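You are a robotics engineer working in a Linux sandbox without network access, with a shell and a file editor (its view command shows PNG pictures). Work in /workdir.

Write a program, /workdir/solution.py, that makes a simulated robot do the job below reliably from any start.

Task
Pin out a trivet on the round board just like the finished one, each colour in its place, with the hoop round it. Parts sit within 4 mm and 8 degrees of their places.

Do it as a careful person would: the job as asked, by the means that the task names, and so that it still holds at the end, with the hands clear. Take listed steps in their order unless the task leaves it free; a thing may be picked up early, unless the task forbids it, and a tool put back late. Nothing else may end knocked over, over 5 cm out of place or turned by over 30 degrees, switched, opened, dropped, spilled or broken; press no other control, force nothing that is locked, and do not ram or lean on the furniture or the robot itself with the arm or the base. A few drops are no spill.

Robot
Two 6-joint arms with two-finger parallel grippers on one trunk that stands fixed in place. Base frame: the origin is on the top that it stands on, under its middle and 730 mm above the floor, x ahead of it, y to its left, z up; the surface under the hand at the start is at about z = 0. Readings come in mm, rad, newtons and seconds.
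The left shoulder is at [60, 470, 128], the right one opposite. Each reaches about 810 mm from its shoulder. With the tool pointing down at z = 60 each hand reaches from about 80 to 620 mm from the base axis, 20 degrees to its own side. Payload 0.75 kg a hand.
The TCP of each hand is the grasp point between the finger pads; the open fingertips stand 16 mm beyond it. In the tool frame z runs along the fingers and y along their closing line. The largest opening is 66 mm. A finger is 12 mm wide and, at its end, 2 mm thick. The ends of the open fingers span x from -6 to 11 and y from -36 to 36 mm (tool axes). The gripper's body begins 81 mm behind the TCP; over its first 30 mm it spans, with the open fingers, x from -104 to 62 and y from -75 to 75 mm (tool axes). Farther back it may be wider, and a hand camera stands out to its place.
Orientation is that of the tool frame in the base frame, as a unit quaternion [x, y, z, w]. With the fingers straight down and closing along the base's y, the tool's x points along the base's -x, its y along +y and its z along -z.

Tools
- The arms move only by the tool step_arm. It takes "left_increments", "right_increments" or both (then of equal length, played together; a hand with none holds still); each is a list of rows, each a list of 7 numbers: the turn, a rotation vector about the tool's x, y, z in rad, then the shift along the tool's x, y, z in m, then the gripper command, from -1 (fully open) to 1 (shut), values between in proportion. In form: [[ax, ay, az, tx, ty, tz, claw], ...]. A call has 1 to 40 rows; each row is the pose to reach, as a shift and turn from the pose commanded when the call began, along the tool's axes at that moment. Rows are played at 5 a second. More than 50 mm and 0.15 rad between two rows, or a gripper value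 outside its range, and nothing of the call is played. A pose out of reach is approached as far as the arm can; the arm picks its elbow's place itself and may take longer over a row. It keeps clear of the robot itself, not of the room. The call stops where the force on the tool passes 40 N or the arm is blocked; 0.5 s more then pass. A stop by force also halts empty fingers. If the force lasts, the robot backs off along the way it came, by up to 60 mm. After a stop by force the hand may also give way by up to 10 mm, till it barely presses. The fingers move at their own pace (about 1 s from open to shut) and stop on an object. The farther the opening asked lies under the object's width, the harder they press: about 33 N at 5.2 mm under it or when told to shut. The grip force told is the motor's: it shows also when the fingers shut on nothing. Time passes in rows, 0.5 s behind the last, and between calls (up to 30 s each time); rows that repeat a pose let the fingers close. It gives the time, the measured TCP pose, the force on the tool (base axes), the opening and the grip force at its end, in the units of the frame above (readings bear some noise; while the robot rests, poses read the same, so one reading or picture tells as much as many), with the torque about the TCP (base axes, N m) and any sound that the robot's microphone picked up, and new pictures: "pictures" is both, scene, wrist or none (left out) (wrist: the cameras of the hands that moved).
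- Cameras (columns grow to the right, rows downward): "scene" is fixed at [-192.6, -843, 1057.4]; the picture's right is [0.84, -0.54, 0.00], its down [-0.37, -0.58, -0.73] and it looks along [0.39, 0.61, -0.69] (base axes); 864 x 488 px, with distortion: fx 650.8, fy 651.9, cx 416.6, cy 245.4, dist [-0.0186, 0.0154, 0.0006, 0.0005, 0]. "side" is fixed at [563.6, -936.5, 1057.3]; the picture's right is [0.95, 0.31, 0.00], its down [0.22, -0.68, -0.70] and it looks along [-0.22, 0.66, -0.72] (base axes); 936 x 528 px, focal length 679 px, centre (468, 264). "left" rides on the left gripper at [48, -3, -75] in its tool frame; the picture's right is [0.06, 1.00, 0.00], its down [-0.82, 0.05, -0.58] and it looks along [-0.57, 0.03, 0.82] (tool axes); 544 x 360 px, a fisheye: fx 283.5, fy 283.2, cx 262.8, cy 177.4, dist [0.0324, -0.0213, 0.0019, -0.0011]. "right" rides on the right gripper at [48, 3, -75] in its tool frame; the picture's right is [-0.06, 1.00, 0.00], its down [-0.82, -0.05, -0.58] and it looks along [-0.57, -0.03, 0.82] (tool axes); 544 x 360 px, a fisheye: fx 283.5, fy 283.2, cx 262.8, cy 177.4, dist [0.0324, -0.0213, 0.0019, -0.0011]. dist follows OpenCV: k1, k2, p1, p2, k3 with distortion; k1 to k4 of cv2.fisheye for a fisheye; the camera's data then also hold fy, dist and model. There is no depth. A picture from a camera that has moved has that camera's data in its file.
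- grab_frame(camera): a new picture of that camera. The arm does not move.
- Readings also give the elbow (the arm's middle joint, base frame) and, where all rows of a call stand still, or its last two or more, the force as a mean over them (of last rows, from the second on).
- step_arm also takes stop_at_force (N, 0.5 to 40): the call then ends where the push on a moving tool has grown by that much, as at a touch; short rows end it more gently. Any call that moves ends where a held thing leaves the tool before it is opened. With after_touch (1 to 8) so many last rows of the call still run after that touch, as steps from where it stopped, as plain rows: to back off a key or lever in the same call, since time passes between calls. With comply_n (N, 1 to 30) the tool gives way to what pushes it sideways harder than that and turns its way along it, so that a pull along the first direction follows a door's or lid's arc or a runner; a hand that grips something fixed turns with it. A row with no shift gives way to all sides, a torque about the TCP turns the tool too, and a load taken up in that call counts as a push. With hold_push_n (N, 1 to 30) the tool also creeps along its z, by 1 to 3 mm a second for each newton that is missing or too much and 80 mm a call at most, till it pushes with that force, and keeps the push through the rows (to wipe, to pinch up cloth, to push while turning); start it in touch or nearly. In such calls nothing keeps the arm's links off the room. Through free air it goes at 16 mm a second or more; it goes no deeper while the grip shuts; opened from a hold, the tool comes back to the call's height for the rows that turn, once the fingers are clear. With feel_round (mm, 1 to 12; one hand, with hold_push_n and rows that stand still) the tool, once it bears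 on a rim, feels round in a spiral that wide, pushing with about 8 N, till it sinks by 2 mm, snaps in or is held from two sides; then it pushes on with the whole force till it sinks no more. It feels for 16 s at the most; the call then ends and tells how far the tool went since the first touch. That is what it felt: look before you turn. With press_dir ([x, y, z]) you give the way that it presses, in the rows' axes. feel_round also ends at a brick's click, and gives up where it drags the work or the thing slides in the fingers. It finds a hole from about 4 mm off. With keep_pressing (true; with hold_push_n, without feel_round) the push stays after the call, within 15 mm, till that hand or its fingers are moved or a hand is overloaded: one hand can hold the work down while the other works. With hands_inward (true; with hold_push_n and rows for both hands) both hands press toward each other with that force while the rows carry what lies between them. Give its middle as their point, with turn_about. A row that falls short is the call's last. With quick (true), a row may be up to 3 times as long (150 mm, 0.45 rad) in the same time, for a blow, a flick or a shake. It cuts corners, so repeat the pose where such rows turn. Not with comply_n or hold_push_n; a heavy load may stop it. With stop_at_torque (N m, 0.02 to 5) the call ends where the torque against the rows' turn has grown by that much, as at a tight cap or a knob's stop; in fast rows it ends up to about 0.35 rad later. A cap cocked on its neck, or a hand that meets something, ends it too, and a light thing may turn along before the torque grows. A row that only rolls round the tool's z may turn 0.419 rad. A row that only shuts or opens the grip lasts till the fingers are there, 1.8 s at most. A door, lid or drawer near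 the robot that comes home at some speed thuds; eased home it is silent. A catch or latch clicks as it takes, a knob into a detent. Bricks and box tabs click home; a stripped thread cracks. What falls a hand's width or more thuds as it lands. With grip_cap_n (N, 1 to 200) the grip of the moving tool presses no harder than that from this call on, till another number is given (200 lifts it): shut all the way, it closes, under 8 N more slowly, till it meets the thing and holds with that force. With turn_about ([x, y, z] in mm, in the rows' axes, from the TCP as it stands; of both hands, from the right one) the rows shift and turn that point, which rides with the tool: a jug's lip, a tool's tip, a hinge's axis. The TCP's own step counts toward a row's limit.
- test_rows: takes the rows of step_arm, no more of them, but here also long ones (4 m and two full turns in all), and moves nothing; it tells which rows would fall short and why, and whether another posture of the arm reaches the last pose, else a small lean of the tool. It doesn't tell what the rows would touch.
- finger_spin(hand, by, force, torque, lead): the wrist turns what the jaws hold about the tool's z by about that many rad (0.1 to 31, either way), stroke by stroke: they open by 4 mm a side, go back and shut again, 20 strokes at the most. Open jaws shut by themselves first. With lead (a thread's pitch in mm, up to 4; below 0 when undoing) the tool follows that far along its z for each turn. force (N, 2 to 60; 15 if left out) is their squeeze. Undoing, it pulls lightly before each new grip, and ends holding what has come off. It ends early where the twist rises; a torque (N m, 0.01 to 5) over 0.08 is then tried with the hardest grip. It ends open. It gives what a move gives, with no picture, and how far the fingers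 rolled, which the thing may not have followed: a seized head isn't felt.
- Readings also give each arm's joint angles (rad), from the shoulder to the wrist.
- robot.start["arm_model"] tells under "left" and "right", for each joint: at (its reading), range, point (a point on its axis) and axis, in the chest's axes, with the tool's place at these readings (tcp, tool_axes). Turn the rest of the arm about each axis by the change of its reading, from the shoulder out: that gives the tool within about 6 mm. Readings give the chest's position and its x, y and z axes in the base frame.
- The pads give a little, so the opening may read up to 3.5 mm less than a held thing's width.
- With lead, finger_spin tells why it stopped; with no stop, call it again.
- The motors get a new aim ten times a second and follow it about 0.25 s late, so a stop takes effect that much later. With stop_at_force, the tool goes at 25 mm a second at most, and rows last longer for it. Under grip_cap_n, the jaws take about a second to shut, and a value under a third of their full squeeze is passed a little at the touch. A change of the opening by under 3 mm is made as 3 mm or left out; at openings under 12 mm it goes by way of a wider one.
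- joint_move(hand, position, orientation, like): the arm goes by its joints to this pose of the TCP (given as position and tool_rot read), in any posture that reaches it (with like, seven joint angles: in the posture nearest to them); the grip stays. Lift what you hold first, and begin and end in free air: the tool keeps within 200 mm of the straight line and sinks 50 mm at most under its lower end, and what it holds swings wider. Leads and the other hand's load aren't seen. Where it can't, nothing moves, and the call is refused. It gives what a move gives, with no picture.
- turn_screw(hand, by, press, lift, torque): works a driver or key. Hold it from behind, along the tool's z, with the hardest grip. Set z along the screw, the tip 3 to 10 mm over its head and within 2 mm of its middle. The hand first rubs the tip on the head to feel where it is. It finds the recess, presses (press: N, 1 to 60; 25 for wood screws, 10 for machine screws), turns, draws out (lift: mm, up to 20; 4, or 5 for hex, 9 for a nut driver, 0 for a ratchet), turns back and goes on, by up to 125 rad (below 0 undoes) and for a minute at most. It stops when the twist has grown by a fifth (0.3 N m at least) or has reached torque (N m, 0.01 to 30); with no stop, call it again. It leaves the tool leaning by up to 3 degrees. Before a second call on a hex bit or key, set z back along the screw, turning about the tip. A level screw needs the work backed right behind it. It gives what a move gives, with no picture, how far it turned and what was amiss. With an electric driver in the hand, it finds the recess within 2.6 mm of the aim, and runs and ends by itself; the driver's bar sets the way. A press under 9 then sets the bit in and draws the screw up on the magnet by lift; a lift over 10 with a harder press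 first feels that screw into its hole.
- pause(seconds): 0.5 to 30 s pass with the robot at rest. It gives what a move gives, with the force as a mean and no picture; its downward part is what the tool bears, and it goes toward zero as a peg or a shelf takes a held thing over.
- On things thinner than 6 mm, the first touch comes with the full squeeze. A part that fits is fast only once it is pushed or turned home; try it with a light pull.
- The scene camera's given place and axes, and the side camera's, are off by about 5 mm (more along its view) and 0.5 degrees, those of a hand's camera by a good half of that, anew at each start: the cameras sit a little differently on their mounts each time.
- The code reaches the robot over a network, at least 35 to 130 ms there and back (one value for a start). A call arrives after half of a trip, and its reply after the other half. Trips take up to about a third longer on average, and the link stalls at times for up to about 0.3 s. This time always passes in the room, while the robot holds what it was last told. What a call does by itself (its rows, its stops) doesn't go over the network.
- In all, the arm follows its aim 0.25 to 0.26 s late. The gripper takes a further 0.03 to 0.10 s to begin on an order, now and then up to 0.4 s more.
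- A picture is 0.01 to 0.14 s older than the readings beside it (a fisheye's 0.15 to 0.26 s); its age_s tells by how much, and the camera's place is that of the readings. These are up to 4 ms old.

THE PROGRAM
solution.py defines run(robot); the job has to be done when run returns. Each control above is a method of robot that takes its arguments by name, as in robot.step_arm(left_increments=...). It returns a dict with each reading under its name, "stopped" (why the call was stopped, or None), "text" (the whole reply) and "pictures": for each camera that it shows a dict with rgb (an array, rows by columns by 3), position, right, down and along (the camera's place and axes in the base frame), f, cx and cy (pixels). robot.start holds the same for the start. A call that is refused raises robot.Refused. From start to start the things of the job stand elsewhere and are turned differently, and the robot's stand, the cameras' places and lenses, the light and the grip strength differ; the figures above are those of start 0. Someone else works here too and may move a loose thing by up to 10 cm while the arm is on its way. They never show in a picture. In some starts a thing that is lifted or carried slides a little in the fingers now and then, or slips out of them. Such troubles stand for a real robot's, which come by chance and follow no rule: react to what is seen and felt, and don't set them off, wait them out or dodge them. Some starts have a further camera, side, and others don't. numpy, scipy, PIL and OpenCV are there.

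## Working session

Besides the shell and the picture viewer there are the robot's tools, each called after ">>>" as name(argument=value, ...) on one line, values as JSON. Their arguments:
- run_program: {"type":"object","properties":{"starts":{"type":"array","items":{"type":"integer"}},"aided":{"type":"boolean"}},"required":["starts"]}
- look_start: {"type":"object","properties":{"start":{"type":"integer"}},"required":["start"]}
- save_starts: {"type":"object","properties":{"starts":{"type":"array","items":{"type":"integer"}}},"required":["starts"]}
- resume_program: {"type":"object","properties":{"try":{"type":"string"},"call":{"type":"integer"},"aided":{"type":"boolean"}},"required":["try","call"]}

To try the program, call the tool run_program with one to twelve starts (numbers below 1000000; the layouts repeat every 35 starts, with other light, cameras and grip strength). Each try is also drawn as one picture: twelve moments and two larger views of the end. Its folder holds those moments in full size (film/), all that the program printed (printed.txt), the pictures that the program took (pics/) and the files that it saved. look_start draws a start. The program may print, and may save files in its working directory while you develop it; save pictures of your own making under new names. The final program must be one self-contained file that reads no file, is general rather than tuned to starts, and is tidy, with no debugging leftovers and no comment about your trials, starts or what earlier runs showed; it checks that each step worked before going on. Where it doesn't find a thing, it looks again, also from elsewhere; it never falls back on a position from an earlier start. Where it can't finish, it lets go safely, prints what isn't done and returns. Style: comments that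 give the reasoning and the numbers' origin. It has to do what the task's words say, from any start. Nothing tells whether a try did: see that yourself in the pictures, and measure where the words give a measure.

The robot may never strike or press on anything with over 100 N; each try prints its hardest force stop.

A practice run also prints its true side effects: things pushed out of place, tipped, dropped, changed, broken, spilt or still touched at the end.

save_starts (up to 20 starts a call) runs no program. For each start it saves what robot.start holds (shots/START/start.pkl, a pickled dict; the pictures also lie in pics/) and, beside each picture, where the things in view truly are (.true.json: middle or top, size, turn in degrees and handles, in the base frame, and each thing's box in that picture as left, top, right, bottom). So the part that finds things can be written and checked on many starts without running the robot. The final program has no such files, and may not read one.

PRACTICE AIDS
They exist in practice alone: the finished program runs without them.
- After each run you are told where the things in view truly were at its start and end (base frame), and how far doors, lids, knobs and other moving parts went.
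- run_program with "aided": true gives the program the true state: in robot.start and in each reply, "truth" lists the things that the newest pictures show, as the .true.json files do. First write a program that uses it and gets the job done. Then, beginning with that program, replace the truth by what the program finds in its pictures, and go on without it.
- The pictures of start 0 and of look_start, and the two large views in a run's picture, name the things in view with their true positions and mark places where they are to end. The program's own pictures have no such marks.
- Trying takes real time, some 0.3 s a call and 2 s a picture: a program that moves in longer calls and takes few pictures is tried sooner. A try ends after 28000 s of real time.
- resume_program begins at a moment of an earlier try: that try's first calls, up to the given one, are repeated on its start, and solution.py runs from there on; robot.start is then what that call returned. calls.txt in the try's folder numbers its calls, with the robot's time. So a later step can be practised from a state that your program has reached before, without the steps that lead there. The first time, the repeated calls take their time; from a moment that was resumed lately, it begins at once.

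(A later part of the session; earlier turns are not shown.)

```bash
cd /workdir; ls; wc -l src/*.py dev/*.py; cat dev/mk.sh; cat src/p1_base.py src/p2_arm.py
```

```text
__pycache__
bak
dev
pics
runs
shots
solution.py
src
start0
   182 src/p1_base.py
   244 src/p2_arm.py
   198 src/p3_board.py
   281 src/p4_parts.py
   136 src/p5_room.py
   301 src/p6_bench.py
   397 src/p7_job.py
    21 dev/an1.py
    20 dev/an10.py
    12 dev/an2.py
    21 dev/an3.py
    12 dev/an4.py
    28 dev/an5.py
    39 dev/an6.py
    34 dev/an7.py
    34 dev/an8.py
    43 dev/an9.py
    85 dev/board.py
     4 dev/build.py
    29 dev/c1.py
    21 dev/c2.py
    19 dev/c3.py
    19 dev/c4.py
    39 dev/cam.py
    38 dev/exp1.py
    28 dev/exp2.py
    90 dev/exp3.py
    92 dev/exp4.py
    35 dev/exp5.py
    35 dev/explib.py
    37 dev/explib2.py
    19 dev/f1.py
    14 dev/f2.py
    18 dev/f3.py
    11 dev/f4.py
    24 dev/f5.py
    23 dev/f6.py
    19 dev/g1.py
    12 dev/g2.py
    18 dev/j1.py
    20 dev/j2.py
    32 dev/kin.py
    11 dev/lib.py
    17 dev/logwrap.py
    80 dev/plan_test.py
    26 dev/recal.py
    17 dev/replay.py
    35 dev/rl.py
     9 dev/sheet.py
     2 dev/sub.py
     4 dev/t1.py
    11 dev/t2.py
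    18 dev/t3.py
    24 dev/t4.py
    56 dev/trace.py
    22 dev/x_parts.py
  3116 total
#!/bin/sh
cd /workdir; if [ "$1" = final ]; then cat src/p[1-9]*.py > solution.py; else cat src/p[1-9]*.py dev/trace.py > solution.py; fi; python -m py_compile solution.py && wc -l solution.py
"""Pin out a trivet on the round board like the finished one, and lay the hoop round it.

All lengths are in mm and all angles in rad; places are in the base frame unless a name says otherwise.
"""
import itertools

import cv2
import numpy as np

UP = np.array([0.0, 0.0, 1.0])
DEG = np.pi / 180


class Trouble(Exception):
    """A step did not work out; the message says which."""


# ---------------------------------------------------------------- geometry

def rot(vector):
    return cv2.Rodrigues(np.asarray(vector, float))[0]


def rotvec(R):
    return cv2.Rodrigues(np.ascontiguousarray(R))[0].ravel()


def nearest_rotation(M):
    u, _, v = np.linalg.svd(M)
    return u @ v


def from_quaternion(q):
    q = np.asarray(q, float)
    return rot(unit(q[:3]) * 2 * np.arctan2(norm(q[:3]), q[3]))


def norm(v):
    return np.linalg.norm(v, axis=-1)


def unit(v):
    v = np.asarray(v, float)
    return v / (norm(v)[..., None] + 1e-12)


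def wrap(angle):
    return (angle + np.pi) % (2 * np.pi) - np.pi


def heading(angle):
    return np.stack([np.cos(angle), np.sin(angle), np.zeros_like(angle, float)], -1)


def bearing(v):
    return np.arctan2(v[..., 1], v[..., 0])


def turn_between(a, b):
    """The shortest rotation that takes direction a to direction b."""
    axis = np.cross(a, b)
    return rot(unit(axis) * np.arctan2(norm(axis), np.dot(a, b)))


def pointing(yaw, tilt=0.0, roll=0.0):
    """Tool axes with the fingers down and the camera looking along yaw; tilt swings the fingertips that way."""
    return rot([0, 0, yaw]) @ rot([0, -tilt, 0]) @ rot([roll, 0, 0]) @ np.diag([-1.0, 1.0, -1.0])


def solve(misfit, x, scale, rounds=5):
    """Least squares by Gauss and Newton from x; a misfit beyond scale counts for less.

    Returns x, its information matrix and the misfits.
    """
    for _ in range(rounds):
        error = misfit(x)
        slopes = np.array([misfit(x + step) - error for step in np.eye(len(x)) * 1e-4]).T / 1e-4
        step = np.zeros(len(x))
        for _ in range(8):
            weighted = slopes.T / np.hypot(1, (error + slopes @ step) / scale) ** 1.5
            information = weighted @ slopes + 1e-9 * np.eye(len(x))
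            step = np.linalg.solve(information, -weighted @ error)
        x = x + step
        if np.abs(step).max() < 0.01:
            break
    return x, information, misfit(x)


# ---------------------------------------------------------------- pictures

def sample(image, uv):
    """The image's values at the pixels uv; NaN outside it."""
    flat = np.nan_to_num(np.asarray(uv, np.float32), nan=-9).reshape(-1, uv.shape[-2], 2)
    out = cv2.remap(image, flat[..., 0], flat[..., 1], cv2.INTER_LINEAR,
                    borderMode=cv2.BORDER_CONSTANT, borderValue=(np.nan,) * 4)
    return out.reshape(uv.shape[:-1] + image.shape[2:])


def peaks(score):
    """For each row: where it is greatest, to a fraction of a sample, and that value."""
    k = np.clip(score.argmax(1), 1, score.shape[1] - 2)
    before, top, after = (score[np.arange(len(k)), k + d] for d in (-1, 0, 1))
    return k + np.clip(0.5 * (before - after) / np.minimum(before - 2 * top + after, -1e-6), -1, 1), top


class View:
    """One picture with its camera's place p and axes R (columns: right, down, along)."""

    def __init__(self, picture):
        self.rgb = np.asarray(picture["rgb"]).astype(np.float32)
        self.p = np.array(picture["position"], float)
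        self.R = nearest_rotation(np.array([picture["right"], picture["down"], picture["along"]], float).T)
        self.f = np.array([picture["f"], picture.get("fy", picture["f"])], float)
        self.c = np.array([picture["cx"], picture["cy"]], float)
        self.fisheye = picture.get("model") == "fisheye"
        self.k = np.array(picture.get("dist", np.zeros(5)), float)
        self.hidden = np.zeros(self.rgb.shape[:2], np.uint8)

    def pixels(self, Q):
        """Pixels of points given in the camera's own axes (OpenCV's lens models)."""
        k = self.k
        if self.fisheye:
            r = np.hypot(Q[..., 0], Q[..., 1]) + 1e-9
            t = np.arctan2(r, Q[..., 2])
            t2 = np.minimum(t * t, 2.0)     # the polynomial folds back beyond the picture's corners
            bent = t * (1 + t2 * (k[0] + t2 * (k[1] + t2 * (k[2] + t2 * k[3]))))
            return Q[..., :2] * (bent / r)[..., None] * self.f + self.c
        depth = np.maximum(Q[..., 2], 1e-3)
        x, y = Q[..., 0] / depth, Q[..., 1] / depth
        r2 = np.minimum(x * x + y * y, 2.0)
        g = 1 + r2 * (k[0] + r2 * (k[1] + r2 * k[4]))
        return np.stack([x * g + 2 * k[2] * x * y + k[3] * (r2 + 2 * x * x),
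                         y * g + k[2] * (r2 + 2 * y * y) + 2 * k[3] * x * y], -1) * self.f + self.c

    def project(self, P):
        return self.pixels((np.asarray(P, float) - self.p) @ self.R)

    def rays(self, uv):
        want = (np.asarray(uv, float) - self.c) / self.f
        m = want.copy()
        for _ in range(7):
            if self.fisheye:
                t = norm(m)[..., None] + 1e-9
                Q = np.concatenate([m * np.sin(t) / t, np.cos(t)], -1)
            else:
                Q = np.concatenate([m, np.ones_like(m[..., :1])], -1)
            m = m + want - (self.pixels(Q) - self.c) / self.f
        return unit(Q) @ self.R.T

    def at_height(self, uv, z):
        d = self.rays(uv)
        return self.p + d * ((z - self.p[2]) / np.minimum(d[..., 2], -1e-3))[..., None]

    def cover(self, points, margin=2):
        """Marks the convex outline of these points as showing something else than is looked for."""
        points = points[(points - self.p) @ self.R[:, 2] > 0]
        if len(points):
            hull = cv2.convexHull(np.clip(self.project(points), -3000, 3000).round().astype(np.int32))
            cv2.fillConvexPoly(self.hidden, hull, 1)
            cv2.polylines(self.hidden, [hull], True, 1, 2 * margin)

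    def visible(self, blur=0.7):
        """The picture with its grain smoothed and NaN where it is hidden."""
        image = cv2.GaussianBlur(self.rgb, (0, 0), blur)
        image[self.hidden > 0] = np.nan
        return image

    def moved(self, step, pivot):
        """The same picture with the camera shifted by step[:3] and turned by step[3:] about the pivot."""
        view = self.copy(False)
        turn = rot(step[3:])
        view.p, view.R = pivot + step[:3] + turn @ (self.p - pivot), turn @ self.R
        return view

    def copy(self, own_mask=True):
        view = object.__new__(View)
        view.__dict__.update(self.__dict__)
        if own_mask:
            view.hidden = self.hidden.copy()
        return view


# ---------------------------------------------------------------- arms

JOINTS = [0, 1, 3, 4, 5, 6]     # the third of the seven readings belongs to no joint
# How far each joint trails its aim through friction, measured by moving it to and fro.
FRICTION = np.array([1.3, 10.5, 7.0, 2.0, 3.0, 3.0]) * 1e-3
FULL_OPENING = 66.0
TIP = 16.0                      # the fingertips stand this far beyond the TCP
# Outline of one finger as the hand camera sees it: tool x, distance outward from the pad, tool z.
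# It runs from the tip along the outer edge, round the knuckle and back along the inner edge.
FINGER_OUTLINE = np.array([[8.2, 0, 16], [8.2, 2.2, 16], [17.2, 22.7, -30], [22, 29, -36.5], [27, 200, -36.5],
                           [-100, 200, -56], [-100, 8, -58], [-20.8, 5.3, -36.5], [-1.6, 0, 16]])


class Arm:
    """One arm. Poses given to it and told by it are true ones: joint readings plus the calibrated offsets."""

    def __init__(self, robot, side):
        self.robot, self.side = robot, side
        start = robot.start
        model = start["arm_model"][side]
        chest, axes = np.array(start["chest position"], float), np.array(start["chest axes"], float)
        self.at = np.array(model["at"])[JOINTS]
        self.limits = np.array(model["range"])[JOINTS]
        self.points = np.array(model["point"])[JOINTS] @ axes + chest
        self.axes = unit(np.array(model["axis"])[JOINTS] @ axes)
        self.tcp = np.array(model["tcp"]) @ axes + chest
        self.tool = nearest_rotation((np.array(model["tool_axes"]) @ axes).T)
        self.shoulder = self.points[1]
        self.hand_length = norm(self.tcp - self.points[4])
        self.reach = norm(self.points[2] - self.shoulder) + norm(self.points[4] - self.points[2])
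        self.offsets, self.shift = np.zeros(6), np.zeros(3)     # of the joints and of the arm's foot
        self.sights, self.calibration = [], np.zeros(15)
        self.read(start)
        self.aim = self.q.copy()            # the joints of the pose last commanded, in terms of readings
        self.bias = np.zeros(6)             # the part of aim - reading that is not friction
        self.opening = FULL_OPENING         # asked of the fingers in every row; 0 shuts them on what is between them
        self.load, self.parked = None, False    # the load is a Part in tool axes
        camera = View(start["pictures"][side] if side in start["pictures"] else
                      robot.grab_frame(camera=side)["pictures"][side])
        p, R = self.pose()
        self.mount = self.given_mount = (R.T @ (camera.p - p), R.T @ camera.R)

    # Kinematics.

    def frames(self, q):
        """The TCP, the tool's axes, and each joint's point and axis at the joint angles q."""
        R, t, points, axes = np.eye(3), self.shift, [], []
        for point, axis, angle in zip(self.points, self.axes, q - self.at):
            points.append(R @ point + t)
            axes.append(R @ axis)
            turn = rot(axis * angle)
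            R, t = R @ turn, R @ (point - turn @ point) + t
        return R @ self.tcp + t, R @ self.tool, np.array(points), np.array(axes)

    def forward(self, q):
        return self.frames(q)[:2]

    def inverse(self, p, R, q):
        """Joint angles for the pose by Newton's method from q; None where it does not converge."""
        for _ in range(40):
            p1, R1, points, axes = self.frames(q)
            error = np.r_[p - p1, rotvec(R @ R1.T)]
            if norm(error[:3]) < 0.005 and norm(error[3:]) < 3e-5:
                return q
            step = np.linalg.lstsq(np.vstack([np.cross(axes, p1 - points).T, axes.T]), error, rcond=None)[0]
            q = q + step * min(1, 0.4 / np.abs(step).max())
        return None

    def posture(self, p, R):
        """Joint angles (elbow up) that hold the pose with room to spare for corrections, or None."""
        wrist = p - R[:, 2] * self.hand_length - self.shoulder - self.shift
        if norm(wrist) > self.reach - 7:
            return None
        swing = wrap(bearing(wrist) - bearing(self.points[4] - self.shoulder))
        q = self.at.copy()
        q[0] += swing * self.axes[0, 2]
        roll = self.forward(q)[1].T @ R
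        q[5] = wrap(q[5] + np.arctan2(roll[1, 0] - roll[0, 1], roll[0, 0] + roll[1, 1]) * (self.axes[5] @ self.tool[:, 2]))
        q = self.inverse(p, R, q)
        if q is None:
            return None
        read = q - self.offsets
        # A wrist that is nearly straight (fifth joint near zero) would spin its two roll joints.
        inside = (read > self.limits[:, 0] + 0.06).all() and (read < self.limits[:, 1] - 0.06).all() and read[4] > 0.25
        return q if inside else None

    def pose(self):
        return self.forward(self.joints())

    def camera_pose(self, p, R):
        return p + R @ self.mount[0], R @ self.mount[1]

    # Readings and pictures.

    def read(self, reply):
        side = self.side
        coarse = np.array(reply[side + "_joint angles"], float)[JOINTS]
        # The TCP's reading is much finer than those of the joints, which come in steps of 0.1 degree.
        q = self.inverse(reply[side + "_position"] + self.shift, from_quaternion(reply[side + "_tool_rot"]), coarse)
        self.q = q if q is not None and np.abs(q - coarse).max() < 0.02 else coarse
        self.width = float(reply[side + "_width"])

    def view(self, reply):
        """The hand camera's picture, placed by the calibrated arm, with the fingers marked as hidden."""
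        view = View(reply["pictures"][self.side])
        view.q, view.tool = self.q.copy(), self.pose()
        view.p, view.R = self.camera_pose(*view.tool)
        share = np.linspace(0, 1, 24)[:, None, None]
        outline = (FINGER_OUTLINE * (1 - share) + np.roll(FINGER_OUTLINE, -1, 0) * share).transpose(1, 0, 2).reshape(-1, 3)
        for side in (-1, 1):
            finger = (outline + [0, self.width / 2, 0]) * [1, side, 1]
            polygon = view.pixels((finger - self.mount[0]) @ self.mount[1]).round().astype(np.int32)
            cv2.fillPoly(view.hidden, [polygon], 1)
            cv2.polylines(view.hidden, [polygon], True, 1, 7)
        return view

    def look(self):
        reply = self.robot.grab_frame(camera=self.side)
        return self.view(reply)

    # Motion.

    def play(self, aims, look=False, **options):
        """Commands these joint aims, one row each, and keeps track of where the command then stands."""
        aims = list(aims) + [aims[-1]] * (2 if look else 0)     # the picture is 0.26 s old: stand still for it
        reply, claw = None, float(1 - 2 * self.opening / FULL_OPENING)
        while aims:
            batch, aims = aims[:40], aims[40:]
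            p0, R0 = self.forward(self.aim)
            rows = [[*map(float, rotvec(R0.T @ R)), *map(float, R0.T @ (p - p0) / 1000), claw]
                    for p, R in map(self.forward, batch)]
            if look and not aims:
                options["pictures"] = "wrist"
            try:
                reply = self.robot.step_arm(**{self.side + "_increments": rows}, **options)
            except self.robot.Refused as refusal:
                raise Trouble(f"the {self.side} arm refused a move: {refusal}")
            self.read(reply)
            self.aim = batch[-1].copy()
            # Friction accounts for 0.03 rad at most; after a stop or a short row the command is where the arm is.
            fell_short = any("out of reach" in key for key in reply) or np.abs(self.aim - self.q).max() > 0.09
            if reply["stopped"] or fell_short:
                self.aim, self.bias = self.q.copy(), np.zeros(6)
                raise Trouble(f"the {self.side} arm was stopped: {reply['stopped'] or 'it fell short'}")
        return self.view(reply) if look else None

    def learn_bias(self, before, direction, gain):
        """A joint that has just slid trails by its friction, and no joint trails by more: the rest is bias."""
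        lag = self.aim - self.q
        slid = (self.q - before) * direction > 0.001
        self.bias += gain * slid * (lag - direction * FRICTION - self.bias)
        self.bias = np.clip(self.bias, lag - 1.3 * FRICTION - 0.002, lag + 1.3 * FRICTION + 0.002)

    @staticmethod
    def shares(length, turn):
        """Parts of the way done after each row: 28 mm or 0.11 rad a row at most, easing in and out."""
        count = int(1.35 * max(length / 28, turn / 0.11)) + 2
        pace = np.minimum(1, np.sin(np.pi * (np.arange(count) + 0.5) / count) * 1.6)
        return np.cumsum(pace) / pace.sum()

    def line(self, q, p1, R1):
        """Joint angles along the straight way from the posture q to a pose; None if it leaves the arm's reach."""
        p0, R0 = self.forward(q)
        turn, path = rotvec(R0.T @ R1), []
        for share in self.shares(norm(p1 - p0), norm(turn)):
            q = self.inverse(p0 + (p1 - p0) * share, R0 @ rot(turn * share), q)
            if q is None:
                return None
            path.append(q)
        return path

    def swing(self, q0, q1):
        """Joint angles along the way on which all joints turn evenly; it never leaves their ranges."""
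        poses = [self.forward(q) for q in np.linspace(q0, q1, 7)]
        length = max(norm(b[0] - a[0]) for a, b in zip(poses, poses[1:])) * 6
        turn = max(norm(rotvec(a[1].T @ b[1])) for a, b in zip(poses, poses[1:])) * 6
        return [q0 + (q1 - q0) * share for share in self.shares(length, turn)]

    def joints(self):
        return self.q + self.offsets

    def follow(self, path, look=False):
        """Plays a path of true joint angles; each joint is led by its friction, the way it is going."""
        if path is None:
            raise Trouble(f"the {self.side} arm cannot reach its goal")
        q = before = self.q
        aims, direction = [], np.clip((self.aim - self.q - self.bias) / FRICTION, -1, 1)
        for true in path:
            direction = np.clip(direction + (true - self.offsets - q) / 0.002, -1, 1)
            q = true - self.offsets
            aims.append(q + self.bias + direction * FRICTION)
        view = self.play(aims, look)
        self.learn_bias(before, np.trunc(direction), 0.4)
        return view

    def go(self, p, R, look=False):
        return self.follow(self.line(self.joints(), p, R), look)

    def levers(self, q, point):
        """Where a point of the tool (tool axes) is, and how each of the first three joints moves it."""
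        p, R, points, axes = self.frames(q)
        return p + R @ point, np.cross(axes[:3], p + R @ point - points[:3])

    def shifted(self, q, point, way):
        """The posture q with a point of the tool moved this way by the first three joints alone."""
        goal = self.levers(q, point)[0] + way
        for _ in range(3):
            at, levers = self.levers(q, point)
            q = q + np.r_[np.linalg.solve(levers.T, goal - at), 0, 0, 0]
        return q

    def nudge(self, point, goal, look=False):
        """A short move of a point of the tool by the first three joints: those of the wrist stick and jump."""
        at, levers = self.levers(self.joints(), point)
        before, step = self.q, self.shifted(self.joints(), point, goal - at) - self.joints()
        # A joint that has under 0.2 mm to add is left alone, as is its slack.
        direction = np.sign(step) * np.r_[np.abs(step[:3]) * norm(levers) > 0.2, 0, 0, 0]
        # The slack is taken up first; a joint that already pushes the right way keeps that push.
        first = self.aim + direction * np.maximum(0, direction * (before + self.bias - self.aim) + FRICTION)
        count = int(np.clip(norm(goal - at) / 1.1, 1, 6))    # about 5 mm a second gives the steadiest way
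        view = self.play([first + step * np.abs(direction) * k / count for k in range(count + 1)], look)
        self.learn_bias(before, direction, 1.0)
        return view

    def place_of(self, point):
        p, R = self.pose()
        return p + R @ point

    def settle(self, point, goal, across=0.5, height=0.8, tries=5):
        """Nudges until the point is that close to the goal; tells whether it got there."""
        for attempt in range(tries + 1):
            error = goal - self.place_of(point)
            if norm(error[:2]) < across and abs(error[2]) < height:
                return True
            if attempt < tries:
                self.nudge(point, goal)
        return False

    def grip(self, opening, look=False):
        """Moves the fingers alone. They need 1 s for their whole way, and up to 0.5 s to begin."""
        self.opening = min(opening, FULL_OPENING)
        return self.play([self.aim] * (4 + int(abs(self.opening - self.width) / FULL_OPENING * 5)), look)
```

```bash
cd /workdir; cat src/p3_board.py
```

```text
# ---------------------------------------------------------------- the round board

# The board's make, measured in hand camera pictures from many sides.
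BOARD_RADIUS, BOARD_HEIGHT, BOARD_CHAMFER = 105.7, 18.0, 1.1
PIN_HEIGHT, PIN_RADIUS, PIN_CONE = 19.8, 1.5, 2.5
SIXTHS = np.arange(6) * 60 * DEG
# The centre pin, six more for rosettes and six for beads, in the board's axes.
PINS = np.vstack([np.zeros(3), 57.15 * heading(SIXTHS + 30 * DEG), 75.2 * heading(SIXTHS)])
SCREWS = 99.6 * heading(SIXTHS) + 0.7 * UP
PIVOT = 100.0       # a camera's pose is varied about a point this far ahead of it, where the fingertips are


def ring(radius, z, count=12):
    return radius * heading(np.arange(count) * 2 * np.pi / count) + z * UP


PIN_SHAPE = np.vstack([ring(PIN_RADIUS, 0), ring(PIN_RADIUS, PIN_HEIGHT - PIN_CONE), ring(0.6, PIN_HEIGHT)])


def warmth(rgb):
    """Red against blue: about 0.27 on wood, 0 on white and below 0 on the table."""
    return (rgb[..., 0] - rgb[..., 2]) / (rgb.sum(-1) + 30)


def board_candidates(view):
    """(score, place) for the spots of the table that look most like a wooden disc of the board's size."""
    cell = 5.0
    grid = np.stack([*np.meshgrid(np.arange(0, 750, cell), np.arange(-550, 550, cell), indexing="ij")], -1)
    grid = np.dstack([grid, np.full(grid.shape[:2], BOARD_HEIGHT)])
    rgb = sample(view.visible(), view.project(grid))
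    # Dark pixels are arms, which tell nothing about what lies behind them.
    wood = np.nan_to_num(np.clip((warmth(rgb) - 0.1) / 0.05, -1, 1) * (rgb.sum(-1) > 200)).astype(np.float32)
    r = np.hypot(*np.meshgrid(*[np.arange(-28, 29) * cell] * 2))
    inside, outside = (r < BOARD_RADIUS - 6) * (0.3 + r / BOARD_RADIUS), (r > BOARD_RADIUS + 6) & (r < BOARD_RADIUS + 28)
    kernel = inside / inside.sum() - outside / outside.sum()
    score = cv2.filter2D(wood, -1, kernel.astype(np.float32) / 2, borderType=cv2.BORDER_CONSTANT)
    found = []
    for _ in range(2):
        best = np.unravel_index(score.argmax(), score.shape)
        found.append((float(score[best]), grid[best]))
        score[norm(grid - grid[best]) < BOARD_RADIUS] = -1
    return found


class Board:
    """The round board: the middle of its top, and its turn."""

    def __init__(self, centre, yaw=0.0):
        self.centre, self.yaw = np.array(centre, float), yaw

    def world(self, local):
        return self.centre + local @ rot([0, 0, self.yaw]).T

    def rim_marks(self, view, image, reach):
        """Points of the rim with the pixel where wood gives way to table, up to reach pixels from where expected."""
        out = heading(np.arange(0, 360, 2) * DEG)
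        # Where the board's side faces the camera its outline is the foot, which lies in shade and counts for less.
        foot = out @ (view.p - self.centre) > BOARD_RADIUS
        P = self.centre + out * BOARD_RADIUS - np.where(foot, BOARD_HEIGHT, BOARD_CHAMFER)[:, None] * UP
        uv = view.project(P)
        along = unit(view.project(P + 0.1 * np.cross(UP, out)) - uv)
        normal = along[:, ::-1] * [1, -1]
        normal *= np.sign(((view.project(P + out) - uv) * normal).sum(1))[:, None]
        steps = np.arange(-reach - 3, reach + 3.01, 0.5)
        line = uv[:, None] + normal[:, None] * steps[:, None]
        rgb = np.mean([sample(image, line + k * along[:, None]) for k in (-1.5, 0, 1.5)], 0)
        red = rgb[..., 0] - rgb[..., 2]
        at, _ = peaks(np.nan_to_num(red[:, 4:-8] - red[:, 8:-4]))
        rows, k = np.arange(len(P)), at.round().astype(int)
        inner, outer = rgb[rows, k], rgb[rows, k + 12]
        good = (warmth(inner) > 0.1) & (warmth(outer) < warmth(inner) - 0.15) & (outer.sum(1) > 150)
        seen = uv + normal * (at / 2 - reach)[:, None]
        return [(P[good], seen[good], normal[good] * np.where(foot, 0.15, 0.5)[good, None])]

    @staticmethod
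    def brass(view):
        """High on the pins: they are darker than the wood in blue more than in red, which the grain is not."""
        return 0.5 * np.log(view.rgb[..., 0] + 15) - np.log(view.rgb[..., 2] + 15)

    def pin_marks(self, view, brass, reach):
        """The middle of each pin in view, with the pixel where a drawing of the pin matches best."""
        marks = []
        for foot in self.world(PINS):
            outline = view.project(foot + PIN_SHAPE)
            low, high = np.floor(outline.min(0) - 3).astype(int), np.ceil(outline.max(0) + 4).astype(int)
            if (low < reach).any() or (high + reach > brass.shape[::-1]).any():
                continue
            drawing = np.zeros((high - low)[::-1] * 4, np.uint8)
            hull = cv2.convexHull(((outline - low + 0.5) * 4 - 0.5).astype(np.float32))
            cv2.fillConvexPoly(drawing, (hull * 16).round().astype(np.int32), 255, cv2.LINE_8, 4)
            drawing = cv2.resize(drawing.astype(np.float32), tuple(map(int, high - low)), interpolation=cv2.INTER_AREA)
            drawing = cv2.GaussianBlur(drawing, (0, 0), 0.9)
            if view.hidden[low[1]:high[1], low[0]:high[0]][drawing > 1].any():
                continue
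            match = cv2.matchTemplate(brass[low[1] - reach:high[1] + reach, low[0] - reach:high[0] + reach],
                                      drawing, cv2.TM_CCOEFF_NORMED)
            y, x = np.unravel_index(match.argmax(), match.shape)
            if match[y, x] < 0.72 or not (0 < x < 2 * reach and 0 < y < 2 * reach):
                continue
            m = match[y - 1:y + 2, x - 1:x + 2].astype(float)
            twist = (m[2, 2] + m[0, 0] - m[0, 2] - m[2, 0]) / 4
            bend = np.array([[m[1, 2] + m[1, 0] - 2 * m[1, 1], twist], [twist, m[2, 1] + m[0, 1] - 2 * m[1, 1]]])
            fine = np.linalg.lstsq(bend, [(m[1, 0] - m[1, 2]) / 2, (m[0, 1] - m[2, 1]) / 2], rcond=None)[0]
            middle = foot + UP * PIN_HEIGHT / 2
            marks.append(point_mark(middle, view.project(middle) + np.clip(fine, -1, 1) + [x - reach, y - reach], 1.0))
        return marks

    def screw_marks(self, view, image):
        """Each screw head in view, with the middle of its grey patch in the wood."""
        steps = np.arange(-4.5, 4.51, 0.25)
        patch = np.stack([*np.meshgrid(steps, steps), np.zeros((len(steps),) * 2)], -1)
        patch = patch[norm(patch) < 4.5]
        marks = []
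        for screw in self.world(SCREWS):
            rgb = sample(image, view.project(screw + patch))
            if not np.isfinite(rgb).all():
                continue
            grey = -warmth(rgb)
            low, high = np.percentile(grey, [15, 85])
            weight = np.clip((grey - low) / (high - low + 1e-6), 0.3, 0.7) - 0.3
            if high - low > 0.08 and weight[norm(patch) > 4.1].mean() < 0.08:
                marks.append(point_mark(screw, view.project(screw + weight @ patch / weight.sum()), 0.6))
        return marks

    def locate_camera(self, view, reaches, spread):
        """The view with its camera's pose refitted to rim, pins and screws, and how many pins and screws it used.

        reaches: the search width in pixels of each round; spread: how far off (mm, rad) the pose may be.
        """
        image, brass, step, spots = view.visible(), self.brass(view), np.zeros(6), []
        sigma = np.repeat(spread, 3)
        pivot = view.p + view.R[:, 2] * PIVOT
        for reach in reaches:
            now = view.moved(step, pivot)
            spots = self.pin_marks(now, brass, reach + 2) if reach <= 10 else []
            spots += self.screw_marks(now, image) if reach <= 3 else []
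            P, seen, weight = map(np.concatenate, zip(*self.rim_marks(now, image, reach), *spots))

            def misfit(x):
                # Marks are good to about 0.3 px.
                return np.r_[((view.moved(x * sigma, pivot).project(P) - seen) * weight).sum(1), 0.3 * x]

            x, information, _ = solve(misfit, step / sigma, 0.5, 3)
            step = x * sigma
        view = view.moved(step, pivot)
        view.covariance = np.linalg.inv(information / 0.3 ** 2) * np.outer(sigma, sigma)
        return view, sum(norm(view.project(P[0]) - seen[0]) < 1.2 for P, seen, _ in spots)

    def turn_seen(self, view):
        """The turn, within 30 degrees of its own, at which the pins show best in this view."""
        brass = self.brass(view)
        ridge = cv2.GaussianBlur(brass, (0, 0), 1.5) - cv2.GaussianBlur(brass, (0, 0), 6)
        ridge[cv2.dilate(view.hidden, np.ones((13, 13), np.uint8)) > 0] = 0
        ridge = cv2.dilate(np.clip(ridge, 0, 0.15), np.ones((5, 5), np.uint8))
        turns = np.arange(-30, 30) * DEG
        P = np.array([Board(self.centre, self.yaw + turn).world(PINS[1:]) for turn in turns]) + UP * PIN_HEIGHT / 2
        return turns[np.nan_to_num(sample(ridge, view.project(P))).sum(1).argmax()]


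def point_mark(point, pixel, weight):
    return np.array([point, point]), np.array([pixel, pixel]), np.eye(2) * weight


class Sight:
    """A hand camera's pose in the board's axes, with the joint readings that go with it."""

    def __init__(self, view, board):
        turn = rot([0, 0, board.yaw])
        self.q, self.R = view.q, turn.T @ view.R
        self.pivot = turn.T @ (view.p - board.centre) + self.R[:, 2] * PIVOT
        both = np.kron(np.eye(2), turn)
        # The gears' play adds about 0.3 mm and 1.5 mrad to the doubt that the picture leaves.
        doubt = both.T @ view.covariance @ both + np.diag([0.3] * 3 + [0.0015] * 3) ** 2
        self.weights = np.linalg.cholesky(np.linalg.inv(doubt)).T

    def misfit(self, arm, board):
        turn = rot([0, 0, -board.yaw])
        p, R = arm.camera_pose(*arm.forward(self.q + arm.offsets))
        return self.weights @ np.r_[turn @ (p + R[:, 2] * PIVOT - board.centre) - self.pivot, rotvec(turn @ R @ self.R.T)]


def calibrate(arms, board):
    """Fits the arms' joint offsets, feet and camera mounts, and the board's place, to the arms' sights of it."""
    # Expected sizes: joints off by some degrees, the foot by some mm, the camera by 3 mm and 0.3 degrees.
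    sigma = np.r_[[4 * DEG] * 6, 6, 6, 2, [3.0] * 3, [0.35 * DEG] * 3]
    arms = [arm for arm in arms if arm.sights]

    def misfit(x):
        board.centre, board.yaw = np.r_[x[:2], BOARD_HEIGHT], x[2] / 100
        for arm, own in zip(arms, x[3:].reshape(-1, len(sigma))):
            arm.calibration, (arm.offsets, arm.shift, shift, turn) = own.copy(), np.split(own * sigma, [6, 9, 12])
            arm.mount = (arm.given_mount[0] + shift, rot(turn) @ arm.given_mount[1])
        return np.concatenate([sight.misfit(arm, board) for arm in arms for sight in arm.sights] + [x[3:]])

    start = np.concatenate([board.centre[:2], [board.yaw * 100]] + [arm.calibration for arm in arms])
    solve(misfit, start, 3.0)
```

```bash
cd /workdir; cat src/p4_parts.py
```

```text
# ---------------------------------------------------------------- rosettes, beads and the hoop

class Kind:
    """A kind of part, as a solid of revolution; profile holds (radius, height) of the upper half of its section."""

    def __init__(self, name, roughness, sure, profile):
        self.name, self.roughness, self.sure = name, roughness, sure
        self.section = np.array([(r, side * z) for r, z in profile for side in (-1, 1)])
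        self.radius, self.half = self.section.max(0)
        self.surface = np.vstack([ring(r, z, 72) for r, z in self.section])


# Sections fitted to the outlines in hand camera pictures; the weave makes the outline ripple by the roughness.
ROSETTE = Kind("rosette", 0.35, 0.72, [(27.6, 0.8), (26.9, 2.2), (25.3, 3)])
BEAD = Kind("bead", 0.1, 0.85, [(9.5, 0), (9.5, 2), (9.4, 3.5), (9.05, 4.9), (8.3, 6.1), (7.3, 7.1), (6, 7.5)])
HOOP = Kind("hoop", 0.2, 0.7, [(87, 5.5), (87.8, 7), (89.5, 7.5), (91.2, 7), (92, 5.5)])
BORE_RADIUS, BORE_MOUTH = 2.6, 6.85     # where a bead's bore begins to look dark


def opponent(rgb):
    """Lightness and two colour differences; these count double, as shadows change them least."""
    r, g, b = np.moveaxis(rgb, -1, 0)
    return np.stack([(r + g + b) / 3, 1.5 * (r - b), 2 * g - r - b], -1)


def doubt(shift, turn):
    """The covariance of a pose that may be off by so much along and about each axis."""
    return np.diag(np.r_[np.ones(3) * shift, np.ones(3) * turn] ** 2)


class Part:
    """A part's middle and axis, with the covariance of their shift and turn."""

    def __init__(self, kind, colour, centre, axis=UP, covariance=None):
        self.kind, self.colour, self.centre, self.axis = kind, colour, np.array(centre, float), unit(axis)
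        self.covariance = doubt(1, 0.02) if covariance is None else covariance
        self.swell = self.match = self.seen = 0.0    # the share of the visible outline that lay on an edge; the share visible

    def __str__(self):
        return f"{self.colour} {self.kind.name}"

    def placed(self, p, R):
        """This part, given in the frame (p, R), in the outer frame."""
        both = np.kron(np.eye(2), R)
        return Part(self.kind, self.colour, p + R @ self.centre, R @ self.axis, both @ self.covariance @ both.T)

    def within(self, p, R):
        return self.placed(-R.T @ p, R.T)

    def alike(self, other):
        return self.kind is other.kind and self.colour == other.colour

    def near(self, other, view):
        """Whether the two could be one and the same part; along the view's line of sight that is hard to tell."""
        way, sight = other.centre - self.centre, unit(self.centre - view.p)
        return self.kind is other.kind and norm(np.cross(way, sight)) < 0.5 * self.kind.radius + 4 and norm(way) < 40

    def bulk(self):
        return self.points(self.kind.surface[::3])

    def tilt(self):
        return np.arccos(min(1.0, abs(self.axis[2])))

    def points(self, local):
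        return self.centre + local @ turn_between(UP, self.axis).T

    def outline(self, view):
        """Points of the part that lie on its outline in this view, and for each a direction out of the part."""
        if self.kind is HOOP:
            out = ring(1, 0, 120)
            P = self.points(out[:, None] * HOOP.section[:, :1] + UP * HOOP.section[:, 1:])
            across = unit(np.cross(self.points(np.cross(UP, out)) - self.centre, P.mean(1) - view.p))
            extent, rows = ((P - view.p) * across[:, None]).sum(2), np.arange(len(P))
            return np.vstack([P[rows, extent.argmax(1)], P[rows, extent.argmin(1)]]), np.vstack([across, -across])
        P, sight = self.points(self.kind.surface), unit(self.centre - view.p)
        across = ring(1, 0, 72) @ turn_between(UP, sight).T
        return P[((P - view.p) @ across.T / ((P - view.p) @ sight)[:, None]).argmax(0)], across

    def edge_marks(self, view, image, reach):
        """The outline's points with the pixels and normals of the picture's edges, up to reach pixels away."""
        P, across = self.outline(view)
        uv = view.project(P)
        tangent = unit(view.project(P + 0.1 * np.cross(across, unit(P - view.p))) - uv)
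        normal = tangent[:, ::-1] * [1, -1]
        normal *= np.sign(((view.project(P + 0.1 * across) - uv) * normal).sum(1))[:, None]
        line = uv[:, None] + normal[:, None] * np.arange(-reach - 1, reach + 4.01, 0.5)[:, None]
        colour = np.mean([sample(image, line + k * tangent[:, None]) for k in (-1, 0, 1)], 0)
        change = norm(opponent(colour[:, 4:] - colour[:, :-4]))
        # The outline has an even ground outside it, which the edges within the weave have not.
        edge = change[:, :-6] - 0.6 * np.nan_to_num(np.maximum(change[:, 6:] - 8, 0))
        level = 20 + 0.15 * np.nan_to_num(colour[:, 2:-8].mean(2))
        strength = np.nan_to_num(np.tanh(np.maximum(edge, 0) / level))
        # First the whole outline is shifted and swollen to where it meets most edges; then each point looks round it.
        steps = np.arange(-reach, reach + 0.1, max(1, reach / 8))
        trials = np.array(list(itertools.product(steps, steps, steps[np.abs(steps) <= reach / 3])))
        offset = trials[:, :2] @ normal.T + trials[:, 2:]
        index = np.clip((offset + reach) * 2, 0, 4 * reach).round().astype(int)
        votes = (strength[np.arange(len(P)), index] * (np.abs(offset) <= reach)).sum(1) - 0.5 * norm(trials) / reach
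        near = np.exp(-0.5 * ((np.arange(4 * reach + 1) / 2 - reach - offset[votes.argmax(), :, None]) / (1.5 + reach / 4)) ** 2)
        k = np.clip((np.nan_to_num(edge) * near).argmax(1), 1, 4 * reach - 1)
        rows = np.arange(len(P))
        around = change[rows[:, None], k[:, None] + [-1, 0, 1]]
        visible = np.isfinite(change[:, 2 * reach - 2:2 * reach + 3]).all(1)
        good = np.isfinite(around).all(1) & (strength[rows, k] > 0.25)
        at = k + peaks(np.nan_to_num(around))[0] - 1
        return P[good], (uv + normal * (at / 2 - reach)[:, None])[good], normal[good], visible

    def bore_mark(self, view, reach):
        """The mouth of a bead's bore with the pixel of the dark spot that matches it; None if none shows."""
        facing = self.axis * np.sign(self.axis @ (view.p - self.centre))
        mouth = self.centre + facing * BORE_MOUTH
        if facing @ unit(view.p - mouth) < 0.35:
            return None
        uv = view.project(mouth)
        rim = view.project(mouth + ring(BORE_RADIUS, 0) @ turn_between(UP, facing).T) - uv
        spots = uv + np.stack(np.meshgrid(*[np.arange(-reach, reach + 0.1, 0.5)] * 2), -1)
        light = np.log(view.visible().sum(2) + 30)
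        inside, outside = (sample(light, spots[:, :, None] + rim * k) for k in (0.7, 1.35))
        contrast = np.nan_to_num(np.sort(outside - inside, -1)[..., :9].mean(-1))
        if contrast.max() < 0.07:
            return None
        weight = np.maximum(contrast - 0.8 * contrast.max(), 0)
        return mouth, (spots * weight[..., None]).sum((0, 1)) / weight.sum()

    def fit(self, view, slack, reaches=(8, 3, 2), swell=None):
        """The part refitted to this view; slack is the covariance of what may have changed since the last one.

        Blur, glare and the weave swell the outline by some pixels; swell gives them where they are known.
        """
        image, x = view.visible(), np.zeros(7)
        root = np.linalg.cholesky(self.covariance + slack + doubt(1e-3, 1e-5))
        rough = np.hypot(0.45, self.kind.roughness * view.f[0] / norm(self.centre - view.p))
        swell, rough = (0.0, rough) if swell is None else (swell, 0.25)
        part = self
        for reach in reaches:
            P, seen, normal, visible = part.edge_marks(view, image, reach)
            edges = len(P)
            bore = part.bore_mark(view, reach + 2) if self.kind is BEAD and reach <= 4 else None
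            if bore:
                P, seen, normal = (np.vstack(pair) for pair in zip((P, seen, normal), point_mark(*bore, 2.0)))
            arms = (P - part.centre) @ rot(root[3:] @ x[:6])

            def misfit(x):
                step = root @ x[:6]
                error = ((view.project(self.centre + step[:3] + arms @ rot(step[3:]).T) - seen) * normal).sum(1)
                error[:edges] += swell + rough * x[6]
                return np.r_[error, x]      # neighbouring marks err alike, so each counts as good to 1 px only

            x, information, error = solve(misfit, x, 0.7, 3)
            step = root @ x[:6]
            part = Part(self.kind, self.colour, self.centre + step[:3], rot(step[3:]) @ self.axis,
                        root @ np.linalg.inv(information)[:6, :6] @ root.T)
        part.seen, part.swell = visible.mean(), swell + rough * x[6]
        part.match = min(1.0, np.exp(-0.5 * (error[:edges] / (0.3 + 0.6 * rough)) ** 2).sum() / max(visible.sum(), 12))
        # A bead that faces the camera has to show its bore.
        if self.kind is BEAD and abs(part.axis @ unit(view.p - part.centre)) > 0.65:
            part.match *= 1.0 if bore and norm(error[edges:edges + 2]) < 2.5 else 0.6
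        return part

    def study(self, views):
        """The pose that suits all these views best; it is tried upright first, then tilted every way."""
        tilts = {BEAD: (35, 65, 90), ROSETTE: (18, 36, 55), HOOP: (7, 14)}[self.kind]
        axes = [self.axis] + [UP * np.cos(tilt * DEG) + way for tilt in tilts for way in ring(np.sin(tilt * DEG), 0, 8)]
        best = None
        for axis in axes:
            part, matches = Part(self.kind, self.colour, self.centre, axis, doubt([4, 4, 8], tilts[0] * DEG / 2)), []
            for view in views:
                part = part.fit(view, doubt(0.7, 0.005), (18, 7, 3, 2))
                matches.append(part.match)
            part.match = np.mean(matches) / 2 + min(matches) / 2
            if best is None or part.match > best.match + 0.02:
                best = part
            if best.match > self.kind.sure:
                break
        return best

    def told(self, rows, values, sigmas):
        """The part, given that these rows of its pose (shift, then turn) have to change by values, give or take."""
        gain = self.covariance[:, rows] @ np.linalg.inv(self.covariance[np.ix_(rows, rows)] + np.diag(np.square(sigmas)))
        step = gain @ values
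        part = Part(self.kind, self.colour, self.centre + step[:3], rot(step[3:]) @ self.axis,
                    self.covariance - gain @ self.covariance[rows])
        part.match, part.swell = self.match, self.swell
        return part

    def colour_seen(self, view):
        """The name of the colour that this view shows in the part's place; None if no part has that colour."""
        facing = unit(view.p - self.centre)
        if self.kind is HOOP:
            return "striped"
        if self.kind is BEAD:
            P = self.centre + np.vstack([ring(r, 0) for r in (4.5, 6, 7.5)]) @ turn_between(UP, facing).T
        else:
            P = self.points(np.vstack([ring(r, np.sign(self.axis @ facing) * 3, 30) for r in (8, 13, 17, 20, 23)]))
        rgb = sample(view.visible(0.4), view.project(P))
        rgb = rgb[np.isfinite(rgb[:, 0])]
        if len(rgb) < len(P) / 3:
            return None
        # Each picture has an exposure of its own, so lightness is taken against the picture's bright parts.
        dark, light = np.percentile(rgb.mean(1), [25, 80]) / np.percentile(view.rgb[::4, ::4].mean(2), 85)
        r, g, b = np.median(rgb, 0) + 10
        if self.kind is BEAD:
            if g > 1.22 * r and g > 1.1 * b:
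                return "green"
            return "cream" if light > 0.55 and 0.97 * b < r < 1.45 * b else None
        if r > 1.6 * g:
            return "red"
        if light < 0.5:
            return "black"
        return None if r < b else "striped" if light > 1.45 * dark else "cream"


def on_table(P):
    """Whether places lie on the robot's table; the next table has hoops and bands that are no part of the job."""
    return (P[..., 0] > -90) & (P[..., 0] < 740) & (np.abs(P[..., 1]) < 570)


def spot_discs(view, kind, height):
    """(score, part) for the discs of this kind's size that are greener, paler, redder or darker than all round them."""
    r, g, b = np.moveaxis(np.log(view.visible(0.7) + 20), -1, 0)
    pale = np.minimum(np.minimum(r, g), b)
    image = np.dstack([1.5 * (g - np.maximum(r, b)), pale] if kind is BEAD else [r - g, 2 * pale, -np.maximum(r, b)])
    uv = np.stack(np.meshgrid(*[np.arange(0.0, n, 2) for n in image.shape[1::-1]]), -1)
    centres = view.at_height(uv, height)
    sight = unit(centres - view.p)
    # A bead looks round from all sides; a rosette is taken to lie flat.
    u = unit(np.cross(sight, UP + 1e-6))
    du, dw = (view.project(centres + e) - uv for e in (u, np.cross(u, sight if kind is BEAD else UP)))
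    circle = ring(kind.radius, 0, 16)
    offsets = du[:, :, None] * circle[:, :1] + dw[:, :, None] * circle[:, 1:2]

    def round_each(scale):
        return sample(image, (uv[:, :, None] + scale * offsets).reshape(len(uv), -1, 2)).reshape(*offsets.shape[:3], -1)

    inside = np.sort(round_each(0.7), 2)
    outside = -np.sort(-round_each(1.1 + 1.5 / kind.radius + 2 / norm(offsets)[..., None]), 2)
    level = inside[:, :, 2:7].mean(2)
    if kind is ROSETTE:
        level[..., 2] = inside[:, :, 8:14, 2].mean(2)       # only half of the striped one is dark
    contrast = (level - outside[:, :, 1:3].mean(2)).max(-1)
    usable = np.isfinite(outside[:, :, 10, 0]) & (sight[..., 2] < -0.6) & on_table(centres) & (norm(dw) > 0.55)
    score = cv2.GaussianBlur(np.nan_to_num(contrast * usable).clip(0).astype(np.float32), (0, 0), 0.6)
    found = []
    while score.max() > 0.08 and len(found) < 16:
        best = np.unravel_index(score.argmax(), score.shape)
        near = norm(centres - centres[best]) < 1.5 * kind.radius
        weight = np.maximum(score - 0.5 * score[best], 0) * near
        middle = np.tensordot(weight, centres, 2) / weight.sum()
        found.append((float(score[best]), Part(kind, None, middle, UP, doubt([3, 3, 8], 0.03))))
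        score[near] = 0
    return found


def stripes(view):
    """1 where light and dark lie close together, as on the hoop, and 0 on even ground."""
    light, window = np.log(cv2.GaussianBlur(view.rgb.sum(2), (0, 0), 0.6) + 60), np.ones((5, 5), np.uint8)
    image = np.clip((cv2.dilate(light, window) - cv2.erode(light, window) - 0.15) / 0.55, 0, 1)
    image[view.hidden > 0] = np.nan
    return image


def spot_hoop(view, height):
    """(score, part) for the best ring of stripes that has the hoop's size and even ground round it."""
    cell = 3.0
    x, y = np.meshgrid(np.arange(-90, 740, cell), np.arange(-600, 600, cell), indexing="ij")
    grid = np.dstack([x, y, np.full(x.shape, height)])
    busy = sample(stripes(view), view.project(grid))
    shown = (np.isfinite(busy) & (unit(grid - view.p)[..., 2] < -0.45)).astype(np.float32)
    r = np.hypot(*np.meshgrid(*[np.arange(-40, 41) * cell] * 2))

    def mean_on(radius):
        band = (np.abs(r - radius) < cell).astype(np.float32)
        total, share = (cv2.filter2D(image, -1, band / band.sum(), borderType=cv2.BORDER_CONSTANT)
                        for image in (np.nan_to_num(busy) * shown, shown))
        return total / np.maximum(share, 0.6)

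    score = mean_on(HOOP.radius - 2.5) - mean_on(HOOP.radius + 16)
    best = np.unravel_index(score.argmax(), score.shape)
    return [(float(score[best]), Part(HOOP, None, grid[best], UP, doubt([3, 3, 8], 0.03)))] if score[best] > 0.35 else []
```

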